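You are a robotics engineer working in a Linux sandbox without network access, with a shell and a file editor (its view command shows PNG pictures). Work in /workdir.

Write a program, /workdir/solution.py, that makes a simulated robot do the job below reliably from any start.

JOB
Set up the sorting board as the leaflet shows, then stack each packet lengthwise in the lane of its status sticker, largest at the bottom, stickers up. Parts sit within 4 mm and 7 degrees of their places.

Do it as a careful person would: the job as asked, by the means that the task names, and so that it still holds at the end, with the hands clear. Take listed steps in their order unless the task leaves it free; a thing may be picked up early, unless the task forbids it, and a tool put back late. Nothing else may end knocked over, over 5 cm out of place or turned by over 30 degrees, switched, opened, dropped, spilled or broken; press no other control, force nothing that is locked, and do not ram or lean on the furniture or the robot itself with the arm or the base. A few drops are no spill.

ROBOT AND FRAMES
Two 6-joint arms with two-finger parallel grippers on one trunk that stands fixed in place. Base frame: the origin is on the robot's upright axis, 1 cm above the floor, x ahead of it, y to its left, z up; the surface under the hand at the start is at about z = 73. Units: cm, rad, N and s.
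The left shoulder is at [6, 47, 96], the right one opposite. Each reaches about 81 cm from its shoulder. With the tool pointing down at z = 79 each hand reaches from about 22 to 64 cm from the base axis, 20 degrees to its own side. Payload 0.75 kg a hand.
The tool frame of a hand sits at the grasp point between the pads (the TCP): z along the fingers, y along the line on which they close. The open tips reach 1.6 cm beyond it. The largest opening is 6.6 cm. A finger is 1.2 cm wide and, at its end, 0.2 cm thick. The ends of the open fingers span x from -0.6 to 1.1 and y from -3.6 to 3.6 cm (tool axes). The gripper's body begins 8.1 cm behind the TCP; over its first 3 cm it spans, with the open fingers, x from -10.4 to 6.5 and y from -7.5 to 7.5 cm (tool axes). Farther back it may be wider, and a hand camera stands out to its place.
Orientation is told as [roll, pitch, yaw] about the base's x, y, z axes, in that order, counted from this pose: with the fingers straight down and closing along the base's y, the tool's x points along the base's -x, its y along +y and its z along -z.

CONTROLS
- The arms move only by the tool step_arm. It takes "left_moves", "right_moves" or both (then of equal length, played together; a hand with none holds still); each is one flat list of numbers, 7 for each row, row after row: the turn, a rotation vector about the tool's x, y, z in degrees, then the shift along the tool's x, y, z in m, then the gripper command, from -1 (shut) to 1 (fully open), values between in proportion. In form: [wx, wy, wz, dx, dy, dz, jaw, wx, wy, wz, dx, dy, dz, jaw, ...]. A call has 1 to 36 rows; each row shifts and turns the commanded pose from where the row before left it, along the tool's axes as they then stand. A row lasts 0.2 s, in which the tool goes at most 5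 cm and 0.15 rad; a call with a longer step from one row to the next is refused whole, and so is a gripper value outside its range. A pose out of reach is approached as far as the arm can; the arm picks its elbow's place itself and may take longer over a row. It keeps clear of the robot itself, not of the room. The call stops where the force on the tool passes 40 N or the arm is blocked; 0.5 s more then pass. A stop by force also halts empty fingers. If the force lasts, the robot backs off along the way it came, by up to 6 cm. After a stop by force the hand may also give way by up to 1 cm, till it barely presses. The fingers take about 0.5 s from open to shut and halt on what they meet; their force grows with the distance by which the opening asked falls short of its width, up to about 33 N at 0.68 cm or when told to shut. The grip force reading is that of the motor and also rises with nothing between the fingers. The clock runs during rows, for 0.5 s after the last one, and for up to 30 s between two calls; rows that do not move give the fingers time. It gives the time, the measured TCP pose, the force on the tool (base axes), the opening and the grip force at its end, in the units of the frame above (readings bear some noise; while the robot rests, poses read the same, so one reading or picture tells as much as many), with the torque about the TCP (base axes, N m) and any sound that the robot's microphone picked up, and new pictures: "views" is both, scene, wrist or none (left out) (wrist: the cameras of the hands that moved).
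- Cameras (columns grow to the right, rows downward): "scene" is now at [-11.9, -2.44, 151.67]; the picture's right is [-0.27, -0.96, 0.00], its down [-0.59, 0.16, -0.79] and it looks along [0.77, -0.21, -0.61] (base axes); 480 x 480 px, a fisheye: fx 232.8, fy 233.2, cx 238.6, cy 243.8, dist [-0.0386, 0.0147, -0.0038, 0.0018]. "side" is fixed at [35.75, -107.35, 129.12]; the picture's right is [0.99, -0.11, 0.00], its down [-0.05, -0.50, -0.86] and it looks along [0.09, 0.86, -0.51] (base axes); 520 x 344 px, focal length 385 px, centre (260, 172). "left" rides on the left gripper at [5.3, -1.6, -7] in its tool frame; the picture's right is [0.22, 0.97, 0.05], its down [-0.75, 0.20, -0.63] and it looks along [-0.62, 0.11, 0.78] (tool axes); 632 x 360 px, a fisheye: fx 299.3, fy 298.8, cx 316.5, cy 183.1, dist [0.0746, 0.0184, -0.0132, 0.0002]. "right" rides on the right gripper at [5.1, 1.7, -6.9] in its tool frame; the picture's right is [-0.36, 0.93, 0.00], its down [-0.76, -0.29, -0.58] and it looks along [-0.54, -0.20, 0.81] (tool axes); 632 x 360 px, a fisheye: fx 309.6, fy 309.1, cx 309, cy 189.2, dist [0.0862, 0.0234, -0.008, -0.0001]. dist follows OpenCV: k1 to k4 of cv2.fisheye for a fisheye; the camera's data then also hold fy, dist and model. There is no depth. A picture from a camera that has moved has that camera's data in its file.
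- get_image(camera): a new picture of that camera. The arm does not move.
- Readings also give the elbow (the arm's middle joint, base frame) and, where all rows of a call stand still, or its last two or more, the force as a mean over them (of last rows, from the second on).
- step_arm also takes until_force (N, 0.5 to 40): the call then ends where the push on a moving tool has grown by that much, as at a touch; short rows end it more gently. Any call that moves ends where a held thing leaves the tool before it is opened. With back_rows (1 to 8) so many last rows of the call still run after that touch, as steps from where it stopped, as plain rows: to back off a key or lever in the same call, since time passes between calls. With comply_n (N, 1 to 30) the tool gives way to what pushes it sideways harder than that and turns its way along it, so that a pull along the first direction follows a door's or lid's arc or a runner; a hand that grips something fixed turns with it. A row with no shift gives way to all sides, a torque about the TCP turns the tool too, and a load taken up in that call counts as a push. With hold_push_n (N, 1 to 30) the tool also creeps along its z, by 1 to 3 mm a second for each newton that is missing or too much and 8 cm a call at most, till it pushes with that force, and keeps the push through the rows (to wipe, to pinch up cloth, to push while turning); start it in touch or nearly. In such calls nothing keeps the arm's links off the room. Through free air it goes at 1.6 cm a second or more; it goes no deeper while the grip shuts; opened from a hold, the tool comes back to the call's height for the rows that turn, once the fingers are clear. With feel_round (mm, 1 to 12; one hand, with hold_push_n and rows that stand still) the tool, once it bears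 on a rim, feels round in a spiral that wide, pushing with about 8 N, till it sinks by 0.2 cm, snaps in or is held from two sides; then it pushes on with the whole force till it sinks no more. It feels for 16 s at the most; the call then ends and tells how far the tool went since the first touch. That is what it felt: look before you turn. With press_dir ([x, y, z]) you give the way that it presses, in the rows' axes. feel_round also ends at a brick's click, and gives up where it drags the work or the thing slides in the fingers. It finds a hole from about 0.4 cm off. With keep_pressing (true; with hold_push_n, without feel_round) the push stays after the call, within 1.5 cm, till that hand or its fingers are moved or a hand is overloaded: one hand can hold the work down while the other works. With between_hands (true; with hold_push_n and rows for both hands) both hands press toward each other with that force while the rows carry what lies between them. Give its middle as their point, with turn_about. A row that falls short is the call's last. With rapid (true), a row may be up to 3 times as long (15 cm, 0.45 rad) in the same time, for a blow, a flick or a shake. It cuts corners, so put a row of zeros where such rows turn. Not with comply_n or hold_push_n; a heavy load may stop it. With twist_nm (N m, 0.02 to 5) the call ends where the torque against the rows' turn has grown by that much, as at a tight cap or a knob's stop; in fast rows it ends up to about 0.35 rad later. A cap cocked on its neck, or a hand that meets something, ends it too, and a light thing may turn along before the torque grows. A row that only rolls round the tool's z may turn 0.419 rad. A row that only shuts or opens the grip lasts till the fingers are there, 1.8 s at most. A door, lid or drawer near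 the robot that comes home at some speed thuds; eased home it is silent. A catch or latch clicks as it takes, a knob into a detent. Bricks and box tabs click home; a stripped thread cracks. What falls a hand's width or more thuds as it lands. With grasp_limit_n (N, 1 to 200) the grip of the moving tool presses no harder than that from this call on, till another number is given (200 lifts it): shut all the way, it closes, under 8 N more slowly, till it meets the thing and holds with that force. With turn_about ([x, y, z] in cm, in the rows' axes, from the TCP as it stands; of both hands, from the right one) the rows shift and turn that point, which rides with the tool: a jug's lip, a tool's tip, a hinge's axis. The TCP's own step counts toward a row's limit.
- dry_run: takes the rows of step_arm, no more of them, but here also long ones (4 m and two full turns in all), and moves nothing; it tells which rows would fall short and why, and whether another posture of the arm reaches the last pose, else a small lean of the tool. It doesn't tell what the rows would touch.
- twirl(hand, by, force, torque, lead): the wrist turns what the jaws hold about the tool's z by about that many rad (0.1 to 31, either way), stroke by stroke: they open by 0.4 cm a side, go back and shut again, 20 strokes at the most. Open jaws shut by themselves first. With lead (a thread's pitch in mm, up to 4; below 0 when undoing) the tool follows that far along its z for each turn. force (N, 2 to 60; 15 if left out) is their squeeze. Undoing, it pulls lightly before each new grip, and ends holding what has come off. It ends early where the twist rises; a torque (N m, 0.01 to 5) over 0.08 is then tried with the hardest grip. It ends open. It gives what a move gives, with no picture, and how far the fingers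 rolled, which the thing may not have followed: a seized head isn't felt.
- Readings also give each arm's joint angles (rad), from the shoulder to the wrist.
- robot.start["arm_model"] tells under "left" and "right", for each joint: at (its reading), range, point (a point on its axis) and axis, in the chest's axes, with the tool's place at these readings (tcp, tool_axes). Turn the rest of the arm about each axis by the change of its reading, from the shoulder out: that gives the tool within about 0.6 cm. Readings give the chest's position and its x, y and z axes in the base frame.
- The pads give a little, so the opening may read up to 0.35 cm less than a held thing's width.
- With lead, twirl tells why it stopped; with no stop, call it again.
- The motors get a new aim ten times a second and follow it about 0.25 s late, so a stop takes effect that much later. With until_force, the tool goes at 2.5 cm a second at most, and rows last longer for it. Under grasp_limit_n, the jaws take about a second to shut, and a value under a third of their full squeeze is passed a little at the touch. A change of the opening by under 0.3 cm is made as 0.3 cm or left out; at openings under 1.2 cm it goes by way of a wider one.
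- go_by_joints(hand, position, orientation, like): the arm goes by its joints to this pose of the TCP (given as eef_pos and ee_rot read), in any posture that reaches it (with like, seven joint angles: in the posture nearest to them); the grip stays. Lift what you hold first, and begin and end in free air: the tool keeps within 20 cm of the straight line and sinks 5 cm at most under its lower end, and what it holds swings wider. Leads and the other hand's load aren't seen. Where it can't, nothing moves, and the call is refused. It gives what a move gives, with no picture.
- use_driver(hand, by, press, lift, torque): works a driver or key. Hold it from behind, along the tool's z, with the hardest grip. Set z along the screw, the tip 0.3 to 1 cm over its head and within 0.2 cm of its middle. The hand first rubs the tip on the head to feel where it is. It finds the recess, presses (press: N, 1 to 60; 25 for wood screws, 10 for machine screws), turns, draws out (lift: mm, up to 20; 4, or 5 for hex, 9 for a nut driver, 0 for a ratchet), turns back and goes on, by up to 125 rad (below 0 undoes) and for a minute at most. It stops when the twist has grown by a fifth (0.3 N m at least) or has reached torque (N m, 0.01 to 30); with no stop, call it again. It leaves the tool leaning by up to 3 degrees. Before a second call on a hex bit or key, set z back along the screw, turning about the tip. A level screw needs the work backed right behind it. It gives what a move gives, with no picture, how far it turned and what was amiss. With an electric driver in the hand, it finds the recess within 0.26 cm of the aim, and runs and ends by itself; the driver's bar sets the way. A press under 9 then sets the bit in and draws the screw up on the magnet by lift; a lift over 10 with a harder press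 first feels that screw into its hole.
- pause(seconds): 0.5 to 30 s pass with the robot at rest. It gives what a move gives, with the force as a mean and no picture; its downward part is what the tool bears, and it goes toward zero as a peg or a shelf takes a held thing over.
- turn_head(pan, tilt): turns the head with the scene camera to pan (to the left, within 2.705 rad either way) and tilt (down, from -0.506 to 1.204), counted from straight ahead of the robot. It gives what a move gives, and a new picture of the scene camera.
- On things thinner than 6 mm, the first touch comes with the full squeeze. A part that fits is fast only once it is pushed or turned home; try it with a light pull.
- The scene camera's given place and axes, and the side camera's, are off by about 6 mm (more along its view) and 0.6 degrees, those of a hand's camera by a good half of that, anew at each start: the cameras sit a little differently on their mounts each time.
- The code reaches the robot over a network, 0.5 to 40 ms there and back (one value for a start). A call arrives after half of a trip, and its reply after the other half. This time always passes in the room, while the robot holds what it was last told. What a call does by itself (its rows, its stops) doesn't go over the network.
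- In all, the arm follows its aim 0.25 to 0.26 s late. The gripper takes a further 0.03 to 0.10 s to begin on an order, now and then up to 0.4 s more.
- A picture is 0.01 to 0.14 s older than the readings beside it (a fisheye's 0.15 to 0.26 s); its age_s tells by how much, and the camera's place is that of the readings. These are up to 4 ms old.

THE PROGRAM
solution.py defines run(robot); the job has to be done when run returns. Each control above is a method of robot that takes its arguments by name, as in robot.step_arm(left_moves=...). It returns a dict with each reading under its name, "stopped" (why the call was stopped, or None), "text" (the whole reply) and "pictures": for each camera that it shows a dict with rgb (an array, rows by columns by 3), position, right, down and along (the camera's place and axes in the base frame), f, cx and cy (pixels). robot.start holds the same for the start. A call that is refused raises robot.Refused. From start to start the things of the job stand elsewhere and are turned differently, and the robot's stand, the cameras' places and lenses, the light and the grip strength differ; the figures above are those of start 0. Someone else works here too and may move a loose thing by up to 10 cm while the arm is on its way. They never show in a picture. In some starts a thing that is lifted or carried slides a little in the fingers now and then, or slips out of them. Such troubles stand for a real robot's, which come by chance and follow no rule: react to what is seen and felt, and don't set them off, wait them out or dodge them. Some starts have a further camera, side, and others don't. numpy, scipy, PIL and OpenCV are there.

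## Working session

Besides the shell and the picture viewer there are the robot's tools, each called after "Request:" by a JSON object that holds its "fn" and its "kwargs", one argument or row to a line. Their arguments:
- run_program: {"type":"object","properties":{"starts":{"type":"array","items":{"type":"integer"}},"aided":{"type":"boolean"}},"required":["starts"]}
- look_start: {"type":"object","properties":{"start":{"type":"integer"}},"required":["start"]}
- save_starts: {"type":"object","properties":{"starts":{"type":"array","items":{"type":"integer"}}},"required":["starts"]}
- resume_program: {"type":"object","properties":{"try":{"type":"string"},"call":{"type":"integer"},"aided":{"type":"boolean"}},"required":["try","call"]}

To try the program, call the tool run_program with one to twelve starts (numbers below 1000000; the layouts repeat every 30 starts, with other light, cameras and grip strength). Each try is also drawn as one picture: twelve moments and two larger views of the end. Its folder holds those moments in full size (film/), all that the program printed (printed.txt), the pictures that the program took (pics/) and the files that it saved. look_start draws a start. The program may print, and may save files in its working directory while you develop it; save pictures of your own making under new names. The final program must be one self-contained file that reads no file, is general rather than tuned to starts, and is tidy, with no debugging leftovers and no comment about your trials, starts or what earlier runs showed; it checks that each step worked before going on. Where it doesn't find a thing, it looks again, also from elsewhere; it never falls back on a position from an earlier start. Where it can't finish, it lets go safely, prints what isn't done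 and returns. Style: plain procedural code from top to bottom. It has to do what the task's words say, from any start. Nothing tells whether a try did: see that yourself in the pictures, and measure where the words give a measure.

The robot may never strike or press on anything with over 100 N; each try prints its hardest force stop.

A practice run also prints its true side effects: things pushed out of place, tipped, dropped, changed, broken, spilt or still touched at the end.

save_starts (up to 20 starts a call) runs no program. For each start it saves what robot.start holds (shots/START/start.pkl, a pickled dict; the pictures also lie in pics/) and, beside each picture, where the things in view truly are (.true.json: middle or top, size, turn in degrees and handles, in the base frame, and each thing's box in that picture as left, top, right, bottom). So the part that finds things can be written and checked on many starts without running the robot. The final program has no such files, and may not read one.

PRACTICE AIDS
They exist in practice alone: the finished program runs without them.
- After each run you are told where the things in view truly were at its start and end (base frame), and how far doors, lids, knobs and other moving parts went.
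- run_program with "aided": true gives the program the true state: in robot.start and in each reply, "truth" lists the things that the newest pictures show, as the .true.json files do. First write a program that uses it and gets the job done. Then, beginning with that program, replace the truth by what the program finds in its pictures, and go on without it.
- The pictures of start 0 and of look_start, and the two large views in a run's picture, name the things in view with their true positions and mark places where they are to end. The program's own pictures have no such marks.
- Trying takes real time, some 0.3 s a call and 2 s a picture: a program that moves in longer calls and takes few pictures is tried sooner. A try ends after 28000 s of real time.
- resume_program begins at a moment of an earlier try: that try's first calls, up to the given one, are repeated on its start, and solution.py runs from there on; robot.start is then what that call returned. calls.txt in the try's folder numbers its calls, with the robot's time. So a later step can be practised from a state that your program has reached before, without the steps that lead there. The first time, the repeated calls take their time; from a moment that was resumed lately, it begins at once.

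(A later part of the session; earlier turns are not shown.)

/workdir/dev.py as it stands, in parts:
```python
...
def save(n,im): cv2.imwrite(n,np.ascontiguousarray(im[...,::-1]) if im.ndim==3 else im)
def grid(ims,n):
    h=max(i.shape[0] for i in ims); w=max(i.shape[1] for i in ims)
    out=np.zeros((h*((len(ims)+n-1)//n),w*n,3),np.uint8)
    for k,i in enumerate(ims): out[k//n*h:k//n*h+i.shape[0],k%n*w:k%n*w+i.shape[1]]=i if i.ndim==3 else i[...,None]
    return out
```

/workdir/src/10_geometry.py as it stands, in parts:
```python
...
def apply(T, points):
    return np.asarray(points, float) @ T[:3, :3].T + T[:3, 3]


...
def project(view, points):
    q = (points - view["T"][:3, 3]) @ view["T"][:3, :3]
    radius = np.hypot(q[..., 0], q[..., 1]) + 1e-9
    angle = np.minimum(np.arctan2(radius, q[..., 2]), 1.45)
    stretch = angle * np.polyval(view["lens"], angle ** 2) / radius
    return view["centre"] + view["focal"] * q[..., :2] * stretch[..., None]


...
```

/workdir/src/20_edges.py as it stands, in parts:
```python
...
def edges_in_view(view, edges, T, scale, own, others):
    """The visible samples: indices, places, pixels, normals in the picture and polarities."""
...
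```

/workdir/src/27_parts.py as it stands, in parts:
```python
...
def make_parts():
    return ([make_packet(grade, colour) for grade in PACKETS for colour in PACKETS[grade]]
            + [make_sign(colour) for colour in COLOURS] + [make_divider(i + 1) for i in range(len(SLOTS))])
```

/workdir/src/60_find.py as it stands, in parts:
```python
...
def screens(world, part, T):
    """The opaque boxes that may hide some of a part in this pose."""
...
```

Request:
{"fn": "run_program", "kwargs": {
  "starts": [0,1]
}}

```text
start 0: the program ran to its end; ended at 2880 s after 1658 calls; force stops 4, the hardest at 53 N; side effects: none; picture: runs/013_start0/film.png
truly, at the start (base frame, cm): short lane divider middle [32.6, -4.5, 75.5], turned -7.0 degrees; short lane divider middle [36.2, -27.5, 75.5], turned 16.0 degrees; short lane divider middle [38.8, -6.0, 75.5], turned -8.0 degrees; short lane divider middle [43.0, -26.8, 75.5], turned -5.0 degrees; yellow lane sign middle [69.6, -42.0, 76.4], turned 96.0 degrees; blue lane sign middle [68.9, -52.6, 76.4], turned -82.0 degrees; green lane sign middle [61.4, 28.3, 76.4], turned -83.0 degrees; red lane sign middle [62.3, 19.8, 76.4], turned 98.0 degrees; large done packet middle [34.1, 30.4, 75.2], turned -82.0 degrees; large problem packet middle [37.6, 10.6, 75.4], turned -107.0 degrees; large in process packet middle [34.5, 23.1, 75.3], turned -80.0 degrees; large pending packet middle [42.6, -60.9, 75.1], turned -111.0 degrees; medium pending packet middle [52.6, 25.1, 74.7], turned 109.0 degrees; medium problem packet middle [41.6, -51.5, 75.0], turned -89.0 degrees; medium done packet middle [41.9, -42.0, 74.8], turned 77.0 degrees; small in process packet middle [58.6, -41.6, 74.5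], turned -137.0 degrees
truly, at the end (base frame, cm): short lane divider middle [52.5, -24.0, 76.0], turned -122.0 degrees; short lane divider middle [58.6, -32.5, 76.3], turned -83.0 degrees; short lane divider middle [39.9, -10.9, 73.7], turned -11.0 degrees; short lane divider middle [49.1, -39.3, 73.7], turned -131.0 degrees; yellow lane sign middle [69.6, -42.0, 76.4], turned 96.0 degrees; blue lane sign middle [46.3, -9.6, 77.4], turned 97.0 degrees; green lane sign middle [61.4, 28.3, 76.4], turned -83.0 degrees; red lane sign middle [62.3, 19.8, 76.4], turned 98.0 degrees; large done packet middle [57.4, -16.9, 76.0], turned -85.0 degrees; large problem packet middle [59.1, -28.6, 76.2], turned -83.0 degrees; large in process packet middle [33.8, 7.5, 75.3], turned -4.0 degrees; large pending packet middle [54.4, 1.8, 75.9], turned -83.0 degrees; medium pending packet middle [54.7, 1.8, 79.6], turned -84.0 degrees; medium problem packet middle [58.2, -27.5, 80.5], turned -84.0 degrees; medium done packet middle [57.0, -17.9, 79.9], turned -83.0 degrees; small in process packet middle [55.8, -7.9, 75.3], turned -84.0 degrees
Not done: large blue packet
Not done: large green packet
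Not done: large red packet
Not done: small blue packet
Not done: yellow sign
Not done: blue sign
Not done: green sign
Not done: red sign
Not done: divider 1
Not done: divider 2
Not done: divider 3
Not done: divider 4

start 1: the program ran to its end; ended at 3175 s after 1848 calls; force stops 6, the hardest at 40 N; side effects: lane large in process on the floor; picture: runs/013_start1/film.png
truly, at the start (base frame, cm): short lane divider middle [43.3, 7.0, 76.3], turned 3.0 degrees; short lane divider middle [40.1, -14.5, 76.3], turned 151.0 degrees; short lane divider middle [38.2, 9.2, 76.3], turned -7.0 degrees; short lane divider middle [30.6, -5.0, 76.3], turned 172.0 degrees; yellow lane sign middle [66.6, 38.8, 77.2], turned 90.0 degrees; blue lane sign middle [61.3, -43.3, 77.2], turned -94.0 degrees; green lane sign middle [66.2, 30.1, 77.2], turned 84.0 degrees; red lane sign middle [61.6, -34.1, 77.2], turned -89.0 degrees; large done packet middle [37.6, -36.0, 76.0], turned -92.0 degrees; large problem packet middle [38.5, 44.9, 76.2], turned 82.0 degrees; large in process packet middle [43.1, -26.0, 76.1], turned -84.0 degrees; large pending packet middle [41.5, -48.9, 75.9], turned -82.0 degrees; medium pending packet middle [43.3, 35.6, 75.6], turned 96.0 degrees; medium problem packet middle [58.3, 32.5, 75.8], turned -89.0 degrees; medium done packet middle [40.5, 26.1, 75.7], turned -80.0 degrees; small in process packet middle [52.9, 23.5, 75.4], turned 88.0 degrees
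truly, at the end (base frame, cm): short lane divider middle [55.0, -1.7, 77.1], turned -92.0 degrees; short lane divider middle [53.0, -23.4, 75.7], turned 103.0 degrees; short lane divider middle [58.5, -6.7, 76.6], turned 122.0 degrees; short lane divider middle [58.7, -11.6, 76.7], turned -51.0 degrees; yellow lane sign middle [66.6, 38.8, 77.2], turned 90.0 degrees; blue lane sign middle [61.3, -43.3, 77.2], turned -94.0 degrees; green lane sign middle [66.2, 30.1, 77.2], turned 84.0 degrees; red lane sign middle [61.6, -34.1, 77.2], turned -89.0 degrees; large done packet middle [53.9, -5.1, 78.1], turned -90.0 degrees; large problem packet middle [54.4, -16.6, 77.0], turned -93.0 degrees; large in process packet middle [29.6, -82.8, 2.5], turned 22.0 degrees; large pending packet middle [55.8, 12.8, 76.7], turned -92.0 degrees; medium pending packet middle [55.7, 12.6, 80.4], turned -92.0 degrees; medium problem packet middle [55.0, -16.1, 81.2], turned -95.0 degrees; medium done packet middle [53.9, -4.6, 81.9], turned -92.0 degrees; small in process packet middle [55.6, 3.4, 76.1], turned -95.0 degrees
Not done: large blue packet
Not done: large green packet
Not done: small blue packet
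Not done: small green packet
Not done: yellow sign
Not done: blue sign
Not done: green sign
Not done: red sign
Not done: divider 1
Not done: divider 2
Not done: divider 3
Not done: divider 4
```

```bash
cd /workdir; head -120 runs/013_start0/o.txt | cut -c1-190; tail -1 runs/013_start0/o.txt
```

```text
 246.7 #95 stock True k 0.980 [ 56.07 -13.06  73.91] 6.5 ('yellow', 'blue', 'green', 'red') missing []

 246.7 #95 PLAN divider 3 move(r[l0 tip[0.  0.  2.9] r0 c0.0] -> r[l0 tip[0.  0.  2.9] r0 c0.0] at [ 58.3 -32.5  73.9] yaw 97 last True c0.1)
 246.7 #95 > take divider 3 r[l0 tip[0.  0.  2.9] r0 c0.0]
 266.9 #97    fit0 divider 3 v1 sup 0.60 paint 0.85 n 187 mm [-0.1  0.4  0.2] deg [ 0.  -0.2  0.1]
 266.9 #97   confirm divider 3 = True seat mm [-218.5   75.5   -7.2] deg 80.5
 269.1 #98   glide right 0.70 = True calls 1 mm [0.2 0.4 1.5] deg 0.3 F [1. 1. 4.]
 269.1 #98   settle right 3 = True calls 0 mm [0.2 0.4 1.5] deg 0.3 F [1. 1. 4.]
 269.1 #99    fit1 divider 3 v1 sup 0.51 paint 0.85 n 168 mm [ 0.1 -0.2  0.5] deg [-0.1  0.1 -0. ]
 269.1 #99   confirm divider 3 = True seat mm [-218.4   75.3   -6.7] deg 80.5
 271.0 #100   glide right 0.70 = True calls 1 mm [ 0.3 -0.4 -0.5] deg 0.2 F [2. 1. 3.]
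 271.0 #100   settle right 3 = True calls 0 mm [ 0.3 -0.4 -0.5] deg 0.2 F [2. 1. 3.]
 272.1 #101   set_jaws right 0 = True open 0.20 N 33.6
 274.8 #102   take = True 
 274.8 #102 > carry right move(r[l0 tip[0.  0.  2.9] r0 c0.0] -> r[l0 tip[0.  0.  2.9] r0 c0.0] at [ 58.3 -32.5  73.9] yaw 97 last True c0.1)
 292.1 #105   go_to_see left divider 3 = True 
 292.1 #105 > lower right move(r[l0 tip[0.  0.  2.9] r0 c0.0] -> r[l0 tip[0.  0.  2.9] r0 c0.0] at [ 58.3 -32.5  73.9] yaw 97 last True c0.1) left
 292.1 #107    fit2 divider 3 v2 sup 0.54 paint 0.85 n 247 mm [ 1.   0.1 -0.3] deg [ 0.6  0.2 -0.4]
 294.2 #108   glide right 0.70 = True calls 1 mm [1.4 1.2 0.5] deg 0.4 F [3. 1. 3.]
 295.1 #109   settle right = True calls 1 mm [-0.4  0.6 -1.5] deg 0.3 F [0. 0. 1.]
 295.1 #111    fit3 divider 3 v2 sup 0.47 paint 0.85 n 257 mm [0.1 0.  0.4] deg [-0.5 -0.5 -0. ]
 296.7 #112   glide right 0.70 = True calls 1 mm [-1.7 -0.7 -1.8] deg 0.4 F [-10.  -2.   1.]
 303.2 #119   settle right = True calls 7 mm [-0.5 -0.9 -1.4] deg 0.6 F [-12.  -3.   1.]
 305.8 #120   glide right 0.30 False = True calls 1 mm [1.6 0.2 1.8] deg 0.3 F [3. 1. 2.]
 305.8 #122    fit4 divider 3 v2 sup 0.49 paint 0.85 n 236 mm [-0.2  0.   0.5] deg [-0.2  0.3 -0.1]
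 305.8 #122   lower = None 
 308.3 #123   plan_carry right = move(r[l0 tip[-0.   0.1  2.8] r0 c0.0] -> r[l0 tip[-0.   0.1  2.8] r0 c0.0] at [ 58.3 -32.5  73.9] yaw 97 last True c0.0) 
 311.9 #125   go_to_see left divider 3 = True 
 311.9 #125 > lower right move(r[l0 tip[-0.   0.1  2.8] r0 c0.0] -> r[l0 tip[-0.   0.1  2.8] r0 c0.0] at [ 58.3 -32.5  73.9] yaw 97 last True c0.0) left
 311.9 #127    fit5 divider 3 v2 sup 0.54 paint 0.85 n 263 mm [ 0.7  0.1 -0.2] deg [ 0.  -0.4  0.2]
 314.0 #128   glide right 0.70 = True calls 1 mm [-0.2  0.   1.7] deg 0.6 F [ 1. -0.  3.]
 314.0 #128   settle right = True calls 0 mm [-0.2  0.   1.7] deg 0.6 F [ 1. -0.  3.]
 314.0 #130    fit6 divider 3 v2 sup 0.53 paint 0.85 n 273 mm [-0.1  0.   0.5] deg [ 0.  -0.4 -0. ]
 315.5 #131   glide right 0.70 = True calls 1 mm [-1.  -0.8 -3. ] deg 0.3 F [-14.  -3.   0.]
 318.3 #134   settle right = True calls 3 mm [ 0.4 -0.7  0.8] deg 0.1 F [-6. -1.  1.]
 320.9 #135   glide right 0.30 False = True calls 1 mm [1.  0.7 3. ] deg 0.1 F [3. 0. 1.]
 320.9 #137    fit7 divider 3 v2 sup 0.55 paint 0.85 n 255 mm [ 0.1 -0.1 -0.5] deg [-0.1  0.2 -0.1]
 320.9 #137   lower = None 
 323.4 #138   plan_carry right = move(r[l1 tip[-0.   0.2  2.8] r0 c0.0] -> r[l1 tip[-0.   0.2  2.8] r0 c0.0] at [ 58.3 -32.5  73.9] yaw 97 last True c0.0) 
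 327.1 #140   go_to_see left divider 3 = True 
 327.1 #140 > lower right move(r[l1 tip[-0.   0.2  2.8] r0 c0.0] -> r[l1 tip[-0.   0.2  2.8] r0 c0.0] at [ 58.3 -32.5  73.9] yaw 97 last True c0.0) left
 327.1 #142    fit8 divider 3 v2 sup 0.50 paint 0.85 n 257 mm [-0.3 -0.  -0.5] deg [ 0.2 -0.   0.1]
 329.2 #143   glide right 0.70 = True calls 1 mm [-0.2  1.   1.7] deg 0.4 F [-4. -1.  2.]
 329.2 #143   settle right = True calls 0 mm [-0.2  1.   1.7] deg 0.4 F [-4. -1.  2.]
 329.2 #145    fit9 divider 3 v2 sup 0.47 paint 0.85 n 267 mm [-0.2  0.   0.2] deg [ 0.2 -0.4  0.1]
 330.7 #146   glide right 0.70 = True calls 1 mm [0.7 0.7 1. ] deg 0.3 F [-1.  1.  2.]
 337.5 #153   settle right = True calls 7 mm [0.2 0.2 0.8] deg 0.4 F [-1. -1. -5.]
 340.0 #154   glide right 0.30 False = True calls 1 mm [1.3 0.7 1.8] deg 0.5 F [2. 2. 3.]
 340.0 #156    fit10 divider 3 v2 sup 0.54 paint 0.85 n 253 mm [ 0.  -0.1  0. ] deg [-0.3  0.6 -0.2]
 340.0 #156   lower = None 
 342.5 #157   plan_carry right = move(r[l0 tip[-0.   0.1  2.8] r0 c0.0] -> r[l0 tip[-0.   0.1  2.8] r0 c0.0] at [ 58.3 -32.5  73.9] yaw 97 last True c0.0) 
 346.1 #159   go_to_see left divider 3 = True 
 346.1 #159 > lower right move(r[l0 tip[-0.   0.1  2.8] r0 c0.0] -> r[l0 tip[-0.   0.1  2.8] r0 c0.0] at [ 58.3 -32.5  73.9] yaw 97 last True c0.0) left
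 346.1 #161    fit11 divider 3 v2 sup 0.50 paint 0.85 n 250 mm [ 0.1  0.1 -0.7] deg [0.7 0.7 0.1]
 348.2 #162   glide right 0.70 = True calls 1 mm [2.1 0.3 3.2] deg 0.8 F [ 3. -0.  2.]
 349.1 #163   settle right = True calls 1 mm [-0.3 -0.  -0.3] deg 0.1 F [3. 0. 0.]
 349.1 #165    fit12 divider 3 v2 sup 0.47 paint 0.85 n 263 mm [-0.2  0.   0.7] deg [-0.5 -0.6 -0. ]
 350.6 #166   glide right 0.70 = True calls 1 mm [-0.6  1.1  0.4] deg 0.5 F [-5. -0.  2.]
 354.4 #170   settle right = True calls 4 mm [-0.1  0.4  1. ] deg 0.3 F [ 5.  2. -5.]
 356.9 #171   glide right 0.30 False = True calls 1 mm [-0.4  0.4  1.5] deg 0.2 F [ 1. -0.  4.]
 356.9 #173    fit13 divider 3 v2 sup 0.51 paint 0.85 n 221 mm [-0.5 -0.1  0.1] deg [-0.2  0.2 -0.1]
 356.9 #173   lower = None 
 359.4 #174   plan_carry right = move(r[l0 tip[-0.   0.1  2.8] r0 c0.0] -> r[l0 tip[-0.   0.1  2.8] r0 c0.0] at [ 58.3 -32.5  73.9] yaw 97 last True c0.0) 
 363.1 #176   go_to_see left divider 3 = True 
 363.1 #176 > lower right move(r[l0 tip[-0.   0.1  2.8] r0 c0.0] -> r[l0 tip[-0.   0.1  2.8] r0 c0.0] at [ 58.3 -32.5  73.9] yaw 97 last True c0.0) left
 363.1 #178    fit14 divider 3 v2 sup 0.54 paint 0.85 n 252 mm [0.4 0.1 0.1] deg [ 0.1 -0.8  0.2]
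 365.2 #179   glide right 0.70 = True calls 1 mm [-0.2 -0.4  0.7] deg 0.3 F [3. 0. 2.]
 365.2 #179   settle right = True calls 0 mm [-0.2 -0.4  0.7] deg 0.3 F [3. 0. 2.]
 365.2 #181    fit15 divider 3 v2 sup 0.52 paint 0.85 n 282 mm [0.3 0.1 0.3] deg [-0.1  0.2 -0. ]
 366.8 #182   glide right 0.70 = True calls 1 mm [-0.5 -0.3 -0.6] deg 0.1 F [1. 0. 2.]
 373.3 #189   settle right = True calls 7 mm [0.  1.1 0.6] deg 0.2 F [-1. -0. -5.]
 375.9 #190   glide right 0.30 False = True calls 1 mm [ 0.1 -0.1  2. ] deg 0.3 F [3. 1. 2.]
 375.9 #192    fit16 divider 3 v2 sup 0.52 paint 0.85 n 261 mm [-0.1 -0.1  0.1] deg [-0.1  0.3 -0.2]
 375.9 #192   lower = None 
 378.4 #193   plan_carry right = move(r[l0 tip[-0.   0.1  2.8] r0 c0.0] -> r[l0 tip[-0.   0.1  2.8] r0 c0.0] at [ 58.3 -32.5  73.9] yaw 97 last True c0.0) 
 381.9 #195   go_to_see left divider 3 = True 
 381.9 #195 > lower right move(r[l0 tip[-0.   0.1  2.8] r0 c0.0] -> r[l0 tip[-0.   0.1  2.8] r0 c0.0] at [ 58.3 -32.5  73.9] yaw 97 last True c0.0) left
 381.9 #197    fit17 divider 3 v2 sup 0.45 paint 0.85 n 240 mm [ 1.   0.1 -1.2] deg [0.7 0.4 0.2]
 384.0 #198   glide right 0.70 = True calls 1 mm [0.4 0.1 2.2] deg 0.5 F [3. 0. 3.]
 384.0 #198   settle right = True calls 0 mm [0.4 0.1 2.2] deg 0.5 F [3. 0. 3.]
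 384.0 #200    fit18 divider 3 v2 sup 0.42 paint 0.85 n 267 mm [-0.9 -0.1  0.1] deg [ 0.  -0.3  0.1]
 385.5 #201   glide right 0.70 = True calls 1 mm [ 0.3 -0.1  1. ] deg 0.4 F [-13.  -3.   1.]
 392.1 #208   settle right = True calls 7 mm [-0.7 -0.6  0.2] deg 0.5 F [14.  5. -5.]
 394.6 #209   glide right 0.30 False = True calls 1 mm [ 2.3 -0.1  4.7] deg 0.5 F [-7. -1.  2.]
 394.6 #211    fit19 divider 3 v2 sup 0.44 paint 0.85 n 240 mm [-0.2  0.   0.8] deg [-0.7  0.5 -0.3]
 394.6 #211   lower = None 
 397.1 #212   plan_carry right = move(r[l-0 tip[-0.   0.1  2.8] r0 c0.0] -> r[l-0 tip[-0.   0.1  2.8] r0 c0.0] at [ 58.3 -32.5  73.9] yaw 97 last True c0.0) 
 397.1 #212 > search_near divider 3 [ 58.9 -32.4  82.7]
 425.8 #226   search_near = None 
 425.8 #226   carry = None 

 425.8 #226 PLAN divider 3 move(r[l0 tip[0.  0.  2.9] r0 c0.7] -> r[l0 tip[0.  0.  2.9] r0 c0.0] at [ 58.3 -32.5  73.9] yaw -83 last True c0.7)
 425.8 #226 > take divider 3 r[l0 tip[0.  0.  2.9] r0 c0.7]
 435.6 #228    fit20 divider 3 v1 sup 0.83 paint 0.85 n 181 mm [0.6 1.9 0.1] deg [ 0.1  0.  -0.1]
 435.6 #228   confirm divider 3 = True seat mm [-226.1  307.7   -6.4] deg 76.7
 437.6 #229   glide right 0.70 = True calls 1 mm [-1.3  0.3  0.7] deg 0.3 F [1. 2. 2.]
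 438.5 #230   settle right 3 = True calls 1 mm [-0.5  0.2  0.2] deg 0.2 F [1. 2. 3.]
 438.5 #231    fit21 divider 3 v1 sup 0.69 paint 0.85 n 168 mm [-0.4  0.2  0.3] deg [ 0.1  0.4 -0.1]
 438.5 #231   confirm divider 3 = True seat mm [-226.3  307.8   -6.1] deg 76.6
 440.6 #232   glide right 0.70 = True calls 1 mm [-0.9  0.   0.8] deg 0.2 F [2. 3. 3.]
 440.6 #232   settle right 3 = True calls 0 mm [-0.9  0.   0.8] deg 0.2 F [2. 3. 3.]
 441.7 #233   set_jaws right 0 = True open 0.20 N 32.9
 444.4 #234   take = True 
 444.4 #234 > carry right move(r[l0 tip[0.  0.  2.9] r0 c0.7] -> r[l0 tip[0.  0.  2.9] r0 c0.0] at [ 58.3 -32.5  73.9] yaw -83 last True c0.7)
 460.3 #237   go_to_see left divider 3 = True 
 460.3 #237 > lower right move(r[l0 tip[0.  0.  2.9] r0 c0.7] -> r[l0 tip[0.  0.  2.9] r0 c0.0] at [ 58.3 -32.5  73.9] yaw -83 last True c0.7) left
 460.3 #239    fit22 divider 3 v2 sup 0.49 paint 0.85 n 264 mm [-0.3  2.6  0.3] deg [ 3.  -1.1 -0.1]
 462.4 #240   glide right 0.70 = True calls 1 mm [ 5.6  1.  19.7] deg 2.0 F [-15.  -5.  16.]
 464.3 #243 STOPPED stopped in row 2 (right hand): the force on the tool passed its limit at 43 N (the readings are from after the stop); the commanded pose is now the measured one
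 465.3 #243   settle right = False calls 3 mm [ 6.   1.7 20. ] deg 2.0 F [2. 1. 4.]
 465.3 #243   lower = None 
 467.6 #244   plan_carry right = move(r[l-2 tip[0.1 0.1 3. ] r0 c0.0] -> r[l-2 tip[0.1 0.1 3. ] r0 c0.0] at [ 58.3 -32.5  73.9] yaw -83 last True c0.0) 
 471.9 #247   go_to_see left divider 3 = True 
 471.9 #247 > lower right move(r[l-2 tip[0.1 0.1 3. ] r0 c0.0] -> r[l-2 tip[0.1 0.1 3. ] r0 c0.0] at [ 58.3 -32.5  73.9] yaw -83 last True c0.0) left
 471.9 #249    fit23 divider 3 v2 sup 0.43 paint 0.85 n 248 mm [-0.8  0.1  0.4] deg [-0.9  1.4 -0.1]
 473.8 #250   glide right 0.70 = True calls 1 mm [ 5.2  0.7 19.3] deg 1.7 F [ 4.  3. 23.]
 475.7 #253 STOPPED stopped in row 2 (right hand): the force on the tool passed its limit at 43 N (the readings are from after the stop); the commanded pose is now the measured one
 476.6 #253   settle right = False calls 3 mm [ 6.   0.9 19.5] deg 2.0 F [3. 1. 4.]
 476.6 #253   lower = None 
 478.9 #254   plan_carry right = move(r[l-0 tip[0.2 0.1 2.9] r0 c0.0] -> r[l-0 tip[0.2 0.1 2.9] r0 c0.0] at [ 58.3 -32.5  73.9] yaw -83 last True c0.0) 
END 2880.3 #1658 real 2528 cpu 133
```

```bash
cd /workdir && grep -n -E "PLAN|STOPPED|SOUND|REFUSED|search_near d|search_near [a-z]+ " runs/013_start0/o.txt | cut -c1-170 | awk 'NR>12' | uniq -f3 | head -90
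```

```text
165: 573.1 #311 PLAN divider 4 move(r[l22 tip[ 0.  -7.7  3.4] r0 c1.4] -> r[l22 tip[ 0.  -7.7  3.4] r0 c1.3] at [ 57.2 -22.8  73.9] yaw -83 last True c2.8)
169: 582.8 #314 > search_near divider 4 [ 42.6 -26.9  73.1]
173: 604.7 #326 PLAN divider 4 move(r[l-22 tip[0.  7.7 3.4] r0 c1.4] -> r[l-22 tip[0.  7.7 3.4] r0 c1.3] at [ 57.2 -22.8  73.9] yaw 97 last True c2.8)
186: 625.8 #336 STOPPED stopped in row 18 (right hand): the held thing left the tool; the commanded pose is now the measured one
187: 630.2 #336 > search_near divider 4 [ 48.2 -22.8  84. ]
191: 651.7 #347 PLAN divider 2 move(r[l-7 tip[0.  0.  2.9] r0 c0.0] -> r[l-7 tip[0.  0.  2.9] r0 c0.0] at [ 56.1 -13.1  73.9] yaw 97 last True c0.1)
264: 782.8 #431 > search_near divider 2 [38.9 -8.7 81.5]
268: 819.0 #445 PLAN divider 1 move(r[l-22 tip[0.  0.  2.9] r0 c0.1] -> r[l-22 tip[0.  0.  2.9] r0 c0.1] at [55.  -3.3 73.9] yaw 97 last True c0.2)
272: 836.0 #449 > search_near divider 1 [32.3 -4.5 73.2]
276: 857.5 #461 PLAN red sign move(l[l22 tip[0.  0.  3.7] r0 c0.1] -> l[l22 tip[0.  0.  3.7] r0 c0.1] at [44.8  0.4 73.9] yaw -173 last False c3.0)
280: 874.4 #465 > search_near red sign [62.  19.7 73.5]
284: 894.5 #477 PLAN red sign move(l[l-7 tip[0.  0.  3.7] r0 c0.0] -> l[l-7 tip[0.  0.  3.7] r0 c0.0] at [44.8  0.4 73.9] yaw 7 last False c2.9)
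288: 908.4 #481 > search_near red sign [62.3 19.7 73.8]
292: 931.9 #493 PLAN red sign None
300: 931.9 #493 PLAN green sign move(l[l-7 tip[0.  0.  3.7] r0 c0.0] -> l[l-7 tip[0.  0.  3.7] r0 c0.0] at [44.8  0.4 73.9] yaw 7 last False c2.9)
324: 964.1 #512 > search_near green sign [61.  28.1 73.4]
328: 987.2 #524 PLAN green sign None
334: 987.2 #524 PLAN blue sign move(r[l-15 tip[0.  0.  3.7] r7 c0.8] -> r[l-15 tip[0.  0.  3.7] r0 c0.1] at [45.9 -9.3 73.9] yaw 7 last True c1.0)
419:1138.6 #633 > search_near blue sign [45.8 -8.6 82.8]
423:1168.5 #646 PLAN blue sign move(r[l0 tip[0.  0.  3.7] r0 c0.1] -> r[l0 tip[0.  0.  3.7] r0 c0.1] at [45.9 -9.3 73.9] yaw 7 last True c0.1)
506:1287.5 #745 > search_near blue sign [45.9 -9.9 82.7]
510:1315.1 #759 PLAN blue sign None
518:1315.1 #759 PLAN yellow sign move(r[l7 tip[ 0.  -0.5  3.7] r-15 c1.6] -> r[l7 tip[ 0.  -0.5  3.7] r0 c0.1] at [44.8  0.4 73.9] yaw 7 last True c1.7)
522:1326.9 #762 > search_near yellow sign [ 69.1 -42.2  73.5]
526:1343.5 #772 PLAN yellow sign move(r[l7 tip[ 0.  -0.5  3.7] r-7 c0.8] -> r[l7 tip[ 0.  -0.5  3.7] r0 c0.1] at [44.8  0.4 73.9] yaw 7 last True c0.9)
530:1353.2 #775 > search_near yellow sign [ 69.5 -42.1  73.8]
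534:1374.5 #787 PLAN yellow sign None
542:1374.5 #787 PLAN large red packet move(l[l0 tip[0.  0.  2.7] r0 c0.0] -> l[l0 tip[0.  0.  2.7] r0 c0.0] at [36.  -3.  73.1] yaw 0 last False c2.7)
578:1441.9 #829 PLAN large red packet move(r[l0 tip[0.  0.  2.7] r0 c0.0] -> r[l0 tip[0.  0.  2.7] r0 c0.0] at [ 57.7 -27.7  73.9] yaw -83 last True c0.1)
605:1495.8 #859 > search_near large red packet [ 57.7 -27.7  73.9]
609:1523.3 #872 PLAN large red packet move(r[l7 tip[0.  0.  2.7] r0 c0.0] -> r[l7 tip[0.  0.  2.7] r0 c0.0] at [ 57.7 -27.7  73.9] yaw -83 last True c0.1)
613:1533.9 #875 > search_near large red packet [ 58.  -26.8  76.3]
617:1549.4 #885 PLAN large red packet move(r[l0 tip[0.  0.  2.7] r0 c0.0] -> r[l0 tip[0.  0.  2.7] r0 c0.0] at [ 57.7 -27.7  73.9] yaw -83 last True c0.1)
633:1574.1 #899 PLAN large green packet move(l[l0 tip[ 0.  -1.3  3.3] r0 c0.9] -> l[l0 tip[ 0.  -1.3  3.3] r0 c0.9] at [36.  -3.  73.1] yaw 180 last False c3.6)
661:1630.8 #930 PLAN large green packet move(r[l0 tip[0.  0.  2.3] r0 c0.1] -> r[l0 tip[0.  0.  2.3] r0 c0.1] at [ 56.6 -17.9  73.9] yaw -83 last True c0.1)
669:1656.6 #940 PLAN large green packet move(r[l0 tip[0.  0.  2.3] r0 c0.0] -> r[l0 tip[0.  0.  2.3] r0 c0.1] at [ 56.6 -17.9  73.9] yaw -83 last True c0.1)
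733:1794.8 #1040 > search_near large green packet [ 58.9 -16.5  82.8]
737:1820.9 #1053 PLAN large green packet move(r[l0 tip[0.  0.  2.3] r0 c0.0] -> r[l0 tip[0.  0.  2.3] r0 c0.1] at [ 56.6 -17.9  73.9] yaw -83 last True c0.1)
749:1849.3 #1064 > search_near large green packet [ 58.8 -17.3  74.7]
753:1871.8 #1076 PLAN large blue packet move(l[l0 tip[0.  0.  2.5] r0 c0.0] -> l[l0 tip[0.  0.  2.5] r0 c0.0] at [33.   6.  73.1] yaw 0 last False c2.8)
789:1924.4 #1104 PLAN large blue packet move(r[l15 tip[0.  0.  2.5] r0 c0.1] -> r[l15 tip[0.  0.  2.5] r0 c0.1] at [55.5 -8.2 73.9] yaw -83 last True c0.2)
821:1986.3 #1134 PLAN large yellow packet move(r[l0 tip[0.  0.  2.1] r0 c0.1] -> r[l0 tip[0.  0.  2.1] r0 c0.1] at [ 36.  -12.   73.1] yaw -150 last False c3.7)
825:1999.4 #1138 > search_near large yellow packet [ 42. -61.  73.]
829:2027.6 #1151 PLAN large yellow packet move(r[l0 tip[0.  0.  2.1] r0 c0.1] -> r[l0 tip[0.  0.  2.1] r0 c0.1] at [ 36.  -12.   73.1] yaw -150 last False c3.7)
833:2035.3 #1154 STOPPED stopped in row 6 (right hand): the force on the tool passed its limit at 40 N (the readings are from after the stop); the commanded pose is now t
837:2040.0 #1155 PLAN large yellow packet move(r[l0 tip[0.  0.  2.1] r0 c0.1] -> r[l0 tip[0.  0.  2.1] r0 c0.1] at [ 36.  -12.   73.1] yaw -150 last False c3.8)
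863:2074.3 #1176 > search_near large yellow packet [ 36.  -12.   73.1]
867:2092.5 #1186 PLAN large yellow packet move(r[l38 tip[ 0.  -1.4  3.1] r0 c0.5] -> r[l38 tip[ 0.  -1.4  3.1] r0 c1.0] at [54.4  1.5 73.9] yaw -83 last True c1.5)
895:2133.7 #1207 PLAN medium red packet move(r[l0 tip[0.  0.  1.9] r0 c0.1] -> r[l0 tip[0.  0.  1.9] r0 c0.1] at [ 57.7 -27.7  78.6] yaw -83 last True c0.1)
923:2169.2 #1230 PLAN medium green packet move(r[l15 tip[ 0.  -0.9  1.5] r0 c0.2] -> r[l15 tip[ 0.  -0.9  1.5] r0 c0.2] at [ 56.6 -17.9  78.2] yaw -83 last True c0.4)
951:2212.9 #1257 PLAN medium yellow packet move(l[l22 tip[ 0.  -1.   1.8] r0 c0.5] -> l[l22 tip[ 0.  -1.   1.8] r-5 c1.8] at [54.4  1.5 78. ] yaw -83 last True c2.2)
979:2266.3 #1286 PLAN small red packet move(l[l15 tip[0.  0.  1.6] r0 c0.2] -> l[l15 tip[0.  0.  1.6] r0 c0.2] at [36.  -9.  73.1] yaw 180 last False c3.2)
1016:2343.0 #1332 PLAN small red packet move(r[l0 tip[0.  0.  1.6] r0 c0.2] -> r[l0 tip[0.  0.  1.6] r0 c0.2] at [ 57.7 -27.7  82.5] yaw -83 last True c0.3)
1044:2389.5 #1355 PLAN small green packet move(r[l0 tip[0.  0.  1.2] r0 c0.3] -> r[l0 tip[0.  0.  1.2] r0 c0.3] at [ 56.6 -17.9  81.7] yaw -83 last True c0.5)
1081:2439.4 #1386 PLAN small blue packet move(r[l15 tip[0.  0.  1.4] r0 c0.3] -> r[l15 tip[0.  0.  1.4] r0 c0.1] at [55.5 -8.2 78.4] yaw -83 last True c0.4)
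1116:2503.4 #1429 > search_near small blue packet [55.5 -8.2 78.4]
1120:2523.2 #1441 PLAN small blue packet move(r[l30 tip[ 0.  -1.8  1.4] r0 c0.7] -> r[l30 tip[ 0.  -1.8  1.4] r0 c0.3] at [55.5 -8.2 78.4] yaw -83 last True c1.0)
1146:2558.8 #1464 > search_near small blue packet [55.5 -8.2 78.4]
1150:2582.8 #1476 PLAN small blue packet move(r[l30 tip[ 0.  -1.8  1.4] r0 c0.7] -> r[l30 tip[ 0.  -1.8  1.4] r0 c0.3] at [55.5 -8.2 78.4] yaw -83 last True c1.0)
1176:2616.9 #1498 > search_near small blue packet [55.5 -8.2 78.4]
1180:2641.4 #1510 PLAN small blue packet move(r[l15 tip[ 0.  -0.6  1.4] r0 c0.5] -> r[l15 tip[ 0.  -0.6  1.4] r0 c0.2] at [55.5 -8.2 78.4] yaw -83 last True c0.6)
1206:2673.1 #1530 > search_near small blue packet [55.5 -8.2 78.4]
1210:2693.1 #1542 PLAN small blue packet move(r[l15 tip[ 0.  -0.6  1.4] r0 c0.6] -> r[l15 tip[ 0.  -0.6  1.4] r0 c0.2] at [55.5 -8.2 78.4] yaw -83 last True c0.7)
1236:2730.9 #1566 > search_near small blue packet [55.5 -8.2 78.4]
1240:2751.1 #1578 PLAN small blue packet move(r[l38 tip[ 0.  -1.8  1.9] r0 c1.0] -> r[l38 tip[ 0.  -1.8  1.9] r0 c0.6] at [55.5 -8.2 78.4] yaw -83 last True c1.6)
1266:2787.2 #1599 > search_near small blue packet [55.5 -8.2 78.4]
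1270:2807.6 #1611 PLAN small yellow packet move(l[l38 tip[0. 0. 1.] r0 c0.8] -> l[l38 tip[0. 0. 1.] r0 c0.5] at [54.4  1.5 81.4] yaw -83 last True c1.3)
```

View /workdir/runs/013_start0/film.png

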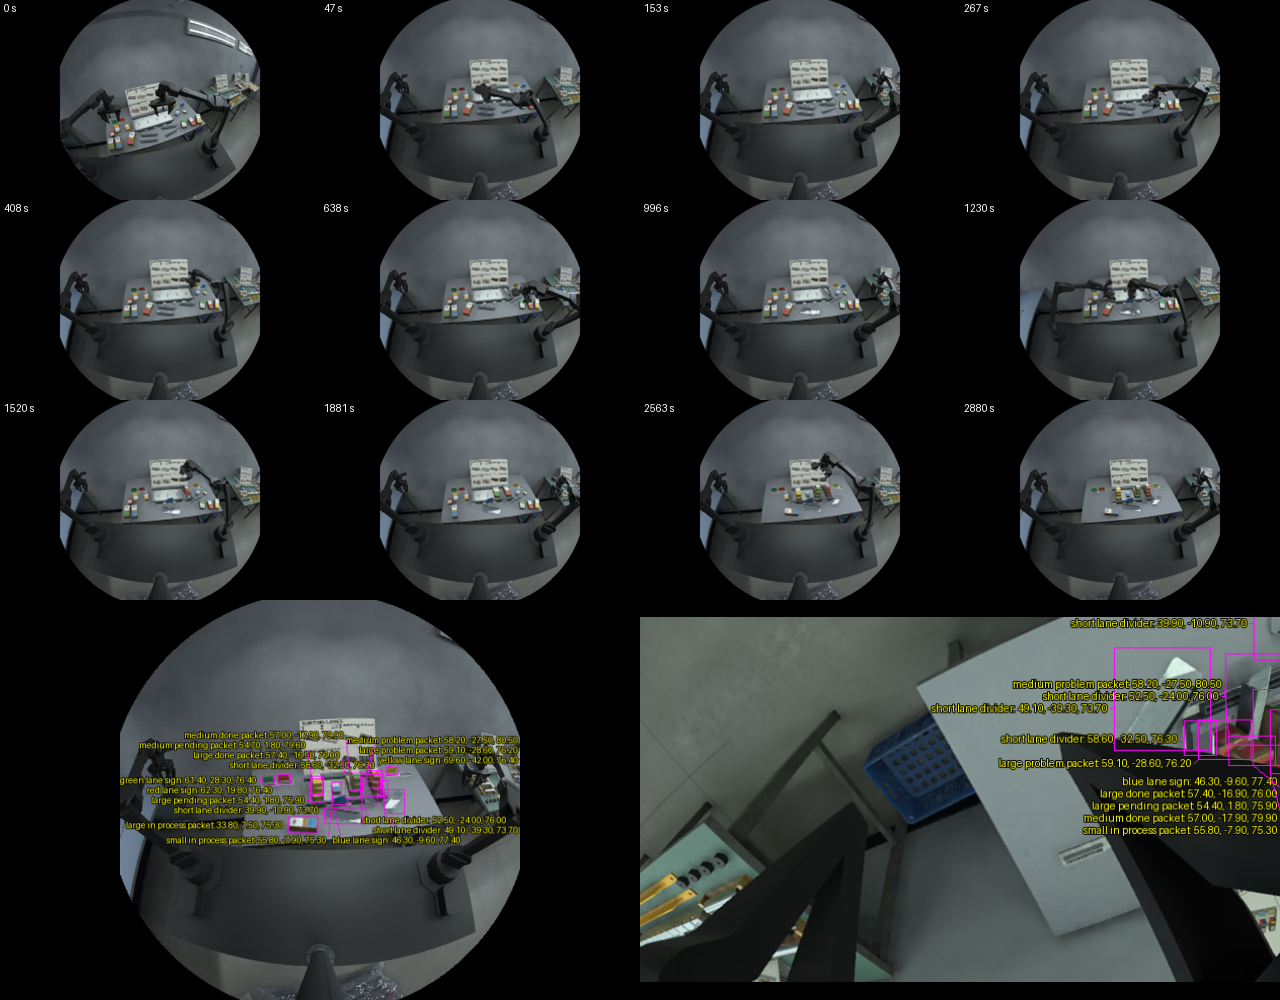

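```bash
cd /workdir
cat >> lib.py <<'EOF'
def fits(run):
    f=open(glob.glob(f'/workdir/runs/{run}/fits.pkl')[0],'rb'); out=[]
    while True:
        try: out.append(pickle.load(f))
        except Exception: return out
def unpack(r):
    V=[{**v,**{k:cv2.imdecode(v[k],-1) for k in('rgb','free','paint')}} for v in r['views']]
    w={'board':r['board'],'scale':r['scale'],'parts':make_parts(),'leaflet':[],'racks':[]}
    for p,T in zip(w['parts'],r['poses']): p['T']=T
    return w,V,[p for p in w['parts'] if p['name']==r['name']][0]
def overlay(w,v,p,Ts,label,size=(420,300),zoom=None):
    px=[edges_in_view(v,p['edges'],T,w['scale'],p['opaque'],screens(w,p,T))[2] for T in Ts]
    a=project(v,apply(Ts[-1],p['edges'][:,:3]*w['scale'])); a=np.clip(a,0,[631,359]); c=(a.min(0)+a.max(0))/2; z=zoom or min(4,*(np.array(size)/(np.ptp(a,axis=0)+30)))
    M=np.array([[-z,0,size[0]/2+z*c[0]],[0,-z,size[1]/2+z*c[1]]]); im=(255*(v['rgb']/255)**.7).astype(np.uint8); im[v['free']==0]//=np.array([1,2,2],np.uint8)
    im=cv2.warpAffine(im,M,size,flags=cv2.INTER_CUBIC)
    for q,col in zip(px[::-1],[(255,0,255),(0,255,255)]):
        for u in np.round(q@M[:,:2].T+M[:,2]).astype(int):
            if 0<=u[0]<size[0] and 0<=u[1]<size[1]: im[u[1]:u[1]+2,u[0]:u[0]+2]=col
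    cv2.putText(im,label,(4,16),0,0.5,(255,255,0),2); return im
EOF
cat > show.py <<'EOF'
from lib import *
import sys
F=fits(sys.argv[1]); ims=[]
for n in map(int,sys.argv[2:]):
    r=F[n]; w,V,p=unpack(r)
    for v in V: ims.append(overlay(w,v,p,[r['fit']['T']],'%d %s s%.2f p%.2f'%(n,p['name'],r['fit']['support'],r['fit']['paint'])))
save('v/a.png',grid(ims,3))
EOF
grep -B1 "confirm.*False" runs/013_start0/o.txt | grep fit | cut -c1-130; sed -n '542,604p' runs/013_start0/o.txt | cut -c1-130 | grep -v -E "confirm|> "
```

```text
 552.8 #298    fit31 divider 3 v1 sup 0.05 paint 0.85 n 53 mm [ 1.1 -1.1 -0. ] deg [ 0.   0.1 -1.4]
 580.4 #313    fit32 divider 4 v1 sup 0.29 paint 0.85 n 119 mm [-7.   1.9 -0.2] deg [ 0.   0.5 -0.5]
 833.5 #448    fit54 divider 1 v1 sup 0.13 paint 0.85 n 226 mm [1.3 0.3 0. ] deg [-0.  -0.  -2.2]
 872.0 #464    fit55 red sign v1 sup 0.72 paint 0.00 n 92 mm [ 1.5 -1.2 -0.2] deg [ 0.  -0.2  0. ]
 905.9 #480    fit56 red sign v1 sup 0.50 paint 0.00 n 128 mm [ 2.2  0.5 -0.1] deg [-0.  -0.1  0. ]
 961.7 #511    fit60 green sign v1 sup 0.59 paint 0.00 n 93 mm [ 0.6 -0.2 -0.1] deg [ 0.   0.3 -0.1]
1324.4 #761    fit100 yellow sign v1 sup 0.66 paint 0.00 n 129 mm [ 0.6 -0.8 -0.4] deg [ 0.1 -0.2 -0.4]
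1350.8 #774    fit101 yellow sign v1 sup 0.69 paint 0.00 n 131 mm [-0.2 -0.4 -0.2] deg [-0.1  1.9 -0. ]
1495.8 #859    fit113 large red packet v1 sup 0.24 paint 0.38 n 231 mm [ 4.6 -2.4 -0.2] deg [ 0.1  0.2 -0.1]
1531.4 #874    fit114 large red packet v1 sup 0.21 paint 0.68 n 296 mm [-2.2  0.6 -0.8] deg [0.2 0.1 3.9]
1846.7 #1063    fit136 large green packet v1 sup 0.38 paint 0.62 n 168 mm [ 2.8 -5.2  0.7] deg [-0.  -0.   0.5]
1996.7 #1137    fit147 large yellow packet v1 sup 0.08 paint 0.29 n 218 mm [ 1.2  5.  -0.2] deg [-0.   0.  -0.3]
2074.3 #1176    fit153 large yellow packet v1 sup 0.29 paint 0.83 n 215 mm [-1.9 -5.  -0.8] deg [ 0.4  0.1 -3.3]
2503.4 #1429    fit199 small blue packet v1 sup 0.22 paint 0.38 n 144 mm [-4.7 -0.1 -1.2] deg [-0.   0.2 -0.1]
2558.8 #1464    fit204 small blue packet v1 sup 0.34 paint 0.67 n 201 mm [2.4 4.7 0.1] deg [-0.3  0.   3.8]
2616.9 #1498    fit209 small blue packet v1 sup 0.34 paint 0.67 n 201 mm [5.2 4.7 0.2] deg [-0.   0.  -5.8]
2673.1 #1530    fit214 small blue packet v1 sup 0.30 paint 0.47 n 202 mm [-2.5  5.3 -0.3] deg [ 0.   0.1 -4. ]
2730.9 #1566    fit219 small blue packet v1 sup 0.17 paint 0.51 n 201 mm [2.3 3.1 0. ] deg [0. 0. 4.]
2787.2 #1599    fit224 small blue packet v1 sup 0.30 paint 0.67 n 202 mm [2.6 0.7 0.3] deg [-0.   0.  -0.6]
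1390.5 #790    fit102 large red packet v1 sup 0.64 paint 1.00 n 180 mm [-7.8  1.4 -0.9] deg [ 0.2  0.2 -2.4]
1392.8 #791   glide left 0.70 = True calls 1 mm [-6.6  4.7 -1.5] deg 4.3 F [ 2. -3.  2.]
1395.6 #794   settle left 3 = False calls 3 mm [-4.9 -2.6  1.2] deg 4.7 F [-5.  8.  2.]
1398.3 #795   take = False 

1400.5 #797    fit103 large red packet v1 sup 0.65 paint 1.00 n 186 mm [-0.2  0.6 -0.2] deg [ 0.1  0.1 -0.1]
1402.6 #798   glide left 0.70 = True calls 1 mm [-4.1 -2.2  2. ] deg 1.4 F [ 1. -2.  3.]
1405.4 #801   settle left 3 = True calls 3 mm [-2.2 -0.1 -0.3] deg 1.7 F [-2. -0. -4.]
1405.4 #802    fit104 large red packet v1 sup 0.59 paint 1.00 n 198 mm [ 1.1 -0.9  1.1] deg [ 0.  -0.1  0.1]
1407.2 #803   glide left 0.70 = True calls 1 mm [-0.1  2.9 -1.4] deg 0.4 F [-5.  6.  3.]
1408.2 #804   settle left 3 = True calls 1 mm [-1.5  1.  -1.3] deg 0.3 F [-6.  7.  3.]
1410.1 #805   set_jaws left 0 = True open 5.18 N 9.7
1412.8 #806   take = True 
1418.4 #808    fit105 large red packet v1 sup 0.55 paint 1.00 n 180 mm [-0.3 -0.7 -1.4] deg [-0.8  0.2 -0.1]
1420.6 #809   glide left 0.70 = True calls 1 mm [ 4.1 -0.6 10.5] deg 2.1 F [-4. 12. 10.]
1428.2 #816   settle left = True calls 7 mm [-1.7 -0.5  1.3] deg 1.6 F [-4.  1. 18.]
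1428.2 #817    fit106 large red packet v1 sup 0.42 paint 0.96 n 187 mm [-0.2 -0.2  2. ] deg [-2.2 -1.6 -0.2]
1429.9 #818   glide left 0.70 = True calls 1 mm [ 2.8 -0.2 -2.4] deg 1.6 F [-8. 11. 17.]
1437.0 #825   settle left = True calls 7 mm [-0.1 -0.1  0.3] deg 1.2 F [ 12. -17.  -6.]
1437.0 #825   lower = l[l3 tip[ 0.1 -0.2  2.5] r0 c0.6] 
1438.2 #826   set_jaws left 6.60 = True open 6.55 N 0.1
1440.9 #827   let_go left l[l3 tip[ 0.1 -0.2  2.5] r0 c0.6] = None 
1441.9 #828   set_jaws left 6.60 = True open 6.55 N 0.0
1441.9 #829    fit107 large red packet v1 sup 0.30 paint 0.89 n 184 mm [-2.6 -2.7  0.7] deg [ 0.3 -0.2 -2.4]
1441.9 #829   carry = None 

1459.0 #833    fit108 large red packet v1 sup 0.32 paint 0.89 n 197 mm [-1.3 -0.2 -0. ] deg [ 0.  -0.  -1.6]
1461.2 #834   glide right 0.70 = True calls 1 mm [-0.9  2.   3.3] deg 0.3 F [2. 3. 4.]
1463.1 #836   settle right 3 = True calls 2 mm [-0.1 -1.1 -1.3] deg 0.5 F [-0. -1.  2.]
1463.1 #837    fit109 large red packet v1 sup 0.33 paint 0.95 n 196 mm [-3.8 -0.8  1.1] deg [ 0.  -0.2 -4.4]
1465.0 #838   glide right 0.70 = True calls 1 mm [-0.5 -0.4  0.9] deg 0.3 F [-3. -5.  2.]
1465.0 #838   settle right 3 = True calls 0 mm [-0.5 -0.4  0.9] deg 0.3 F [-3. -5.  2.]
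1466.9 #839   set_jaws right 0 = True open 5.49 N 9.2
1469.7 #840   take = True 
1475.6 #842    fit110 large red packet v1 sup 0.48 paint 0.96 n 186 mm [-0.3 -0.9  2.1] deg [-2.9 -0.1 -1.2]
1478.1 #843   glide right 0.70 = True calls 1 mm [ 7.2  1.7 14.3] deg 1.6 F [ 1. -0. 11.]
1480.9 #846   settle right = True calls 3 mm [-0.   1.   1.7] deg 0.2 F [ 0.  1. 16.]
1480.9 #847    fit111 large red packet v1 sup 0.29 paint 0.61 n 185 mm [-1.2  0.1  2.5] deg [-0.9  3.1  0.5]
1480.9 #847    fit112 large red packet v1 sup 0.36 paint 0.75 n 176 mm [-3.5 -0.7 16.6] deg [-0.1  8.7 -0.3]
1483.0 #848   glide right 0.70 = True calls 1 mm [ 4.6  1.5 18.3] deg 1.8 F [ 8.  3. 12.]
1490.3 #855   settle right = True calls 7 mm [0.1 0.2 2.2] deg 1.3 F [-13.  -4.  23.]
1490.3 #855   lower = r[l9 tip[0.  0.2 1. ] r0 c0.4] 
1492.1 #856   set_jaws right 6.60 = True open 6.58 N 0.0
1494.8 #857   let_go right r[l9 tip[0.  0.2 1. ] r0 c0.4] = None 
1495.8 #858   set_jaws right 6.60 = True open 6.61 N 0.2
1495.8 #859    fit113 large red packet v1 sup 0.24 paint 0.38 n 231 mm [ 4.6 -2.4 -0.2] deg [ 0.1  0.2 -0.1]
```

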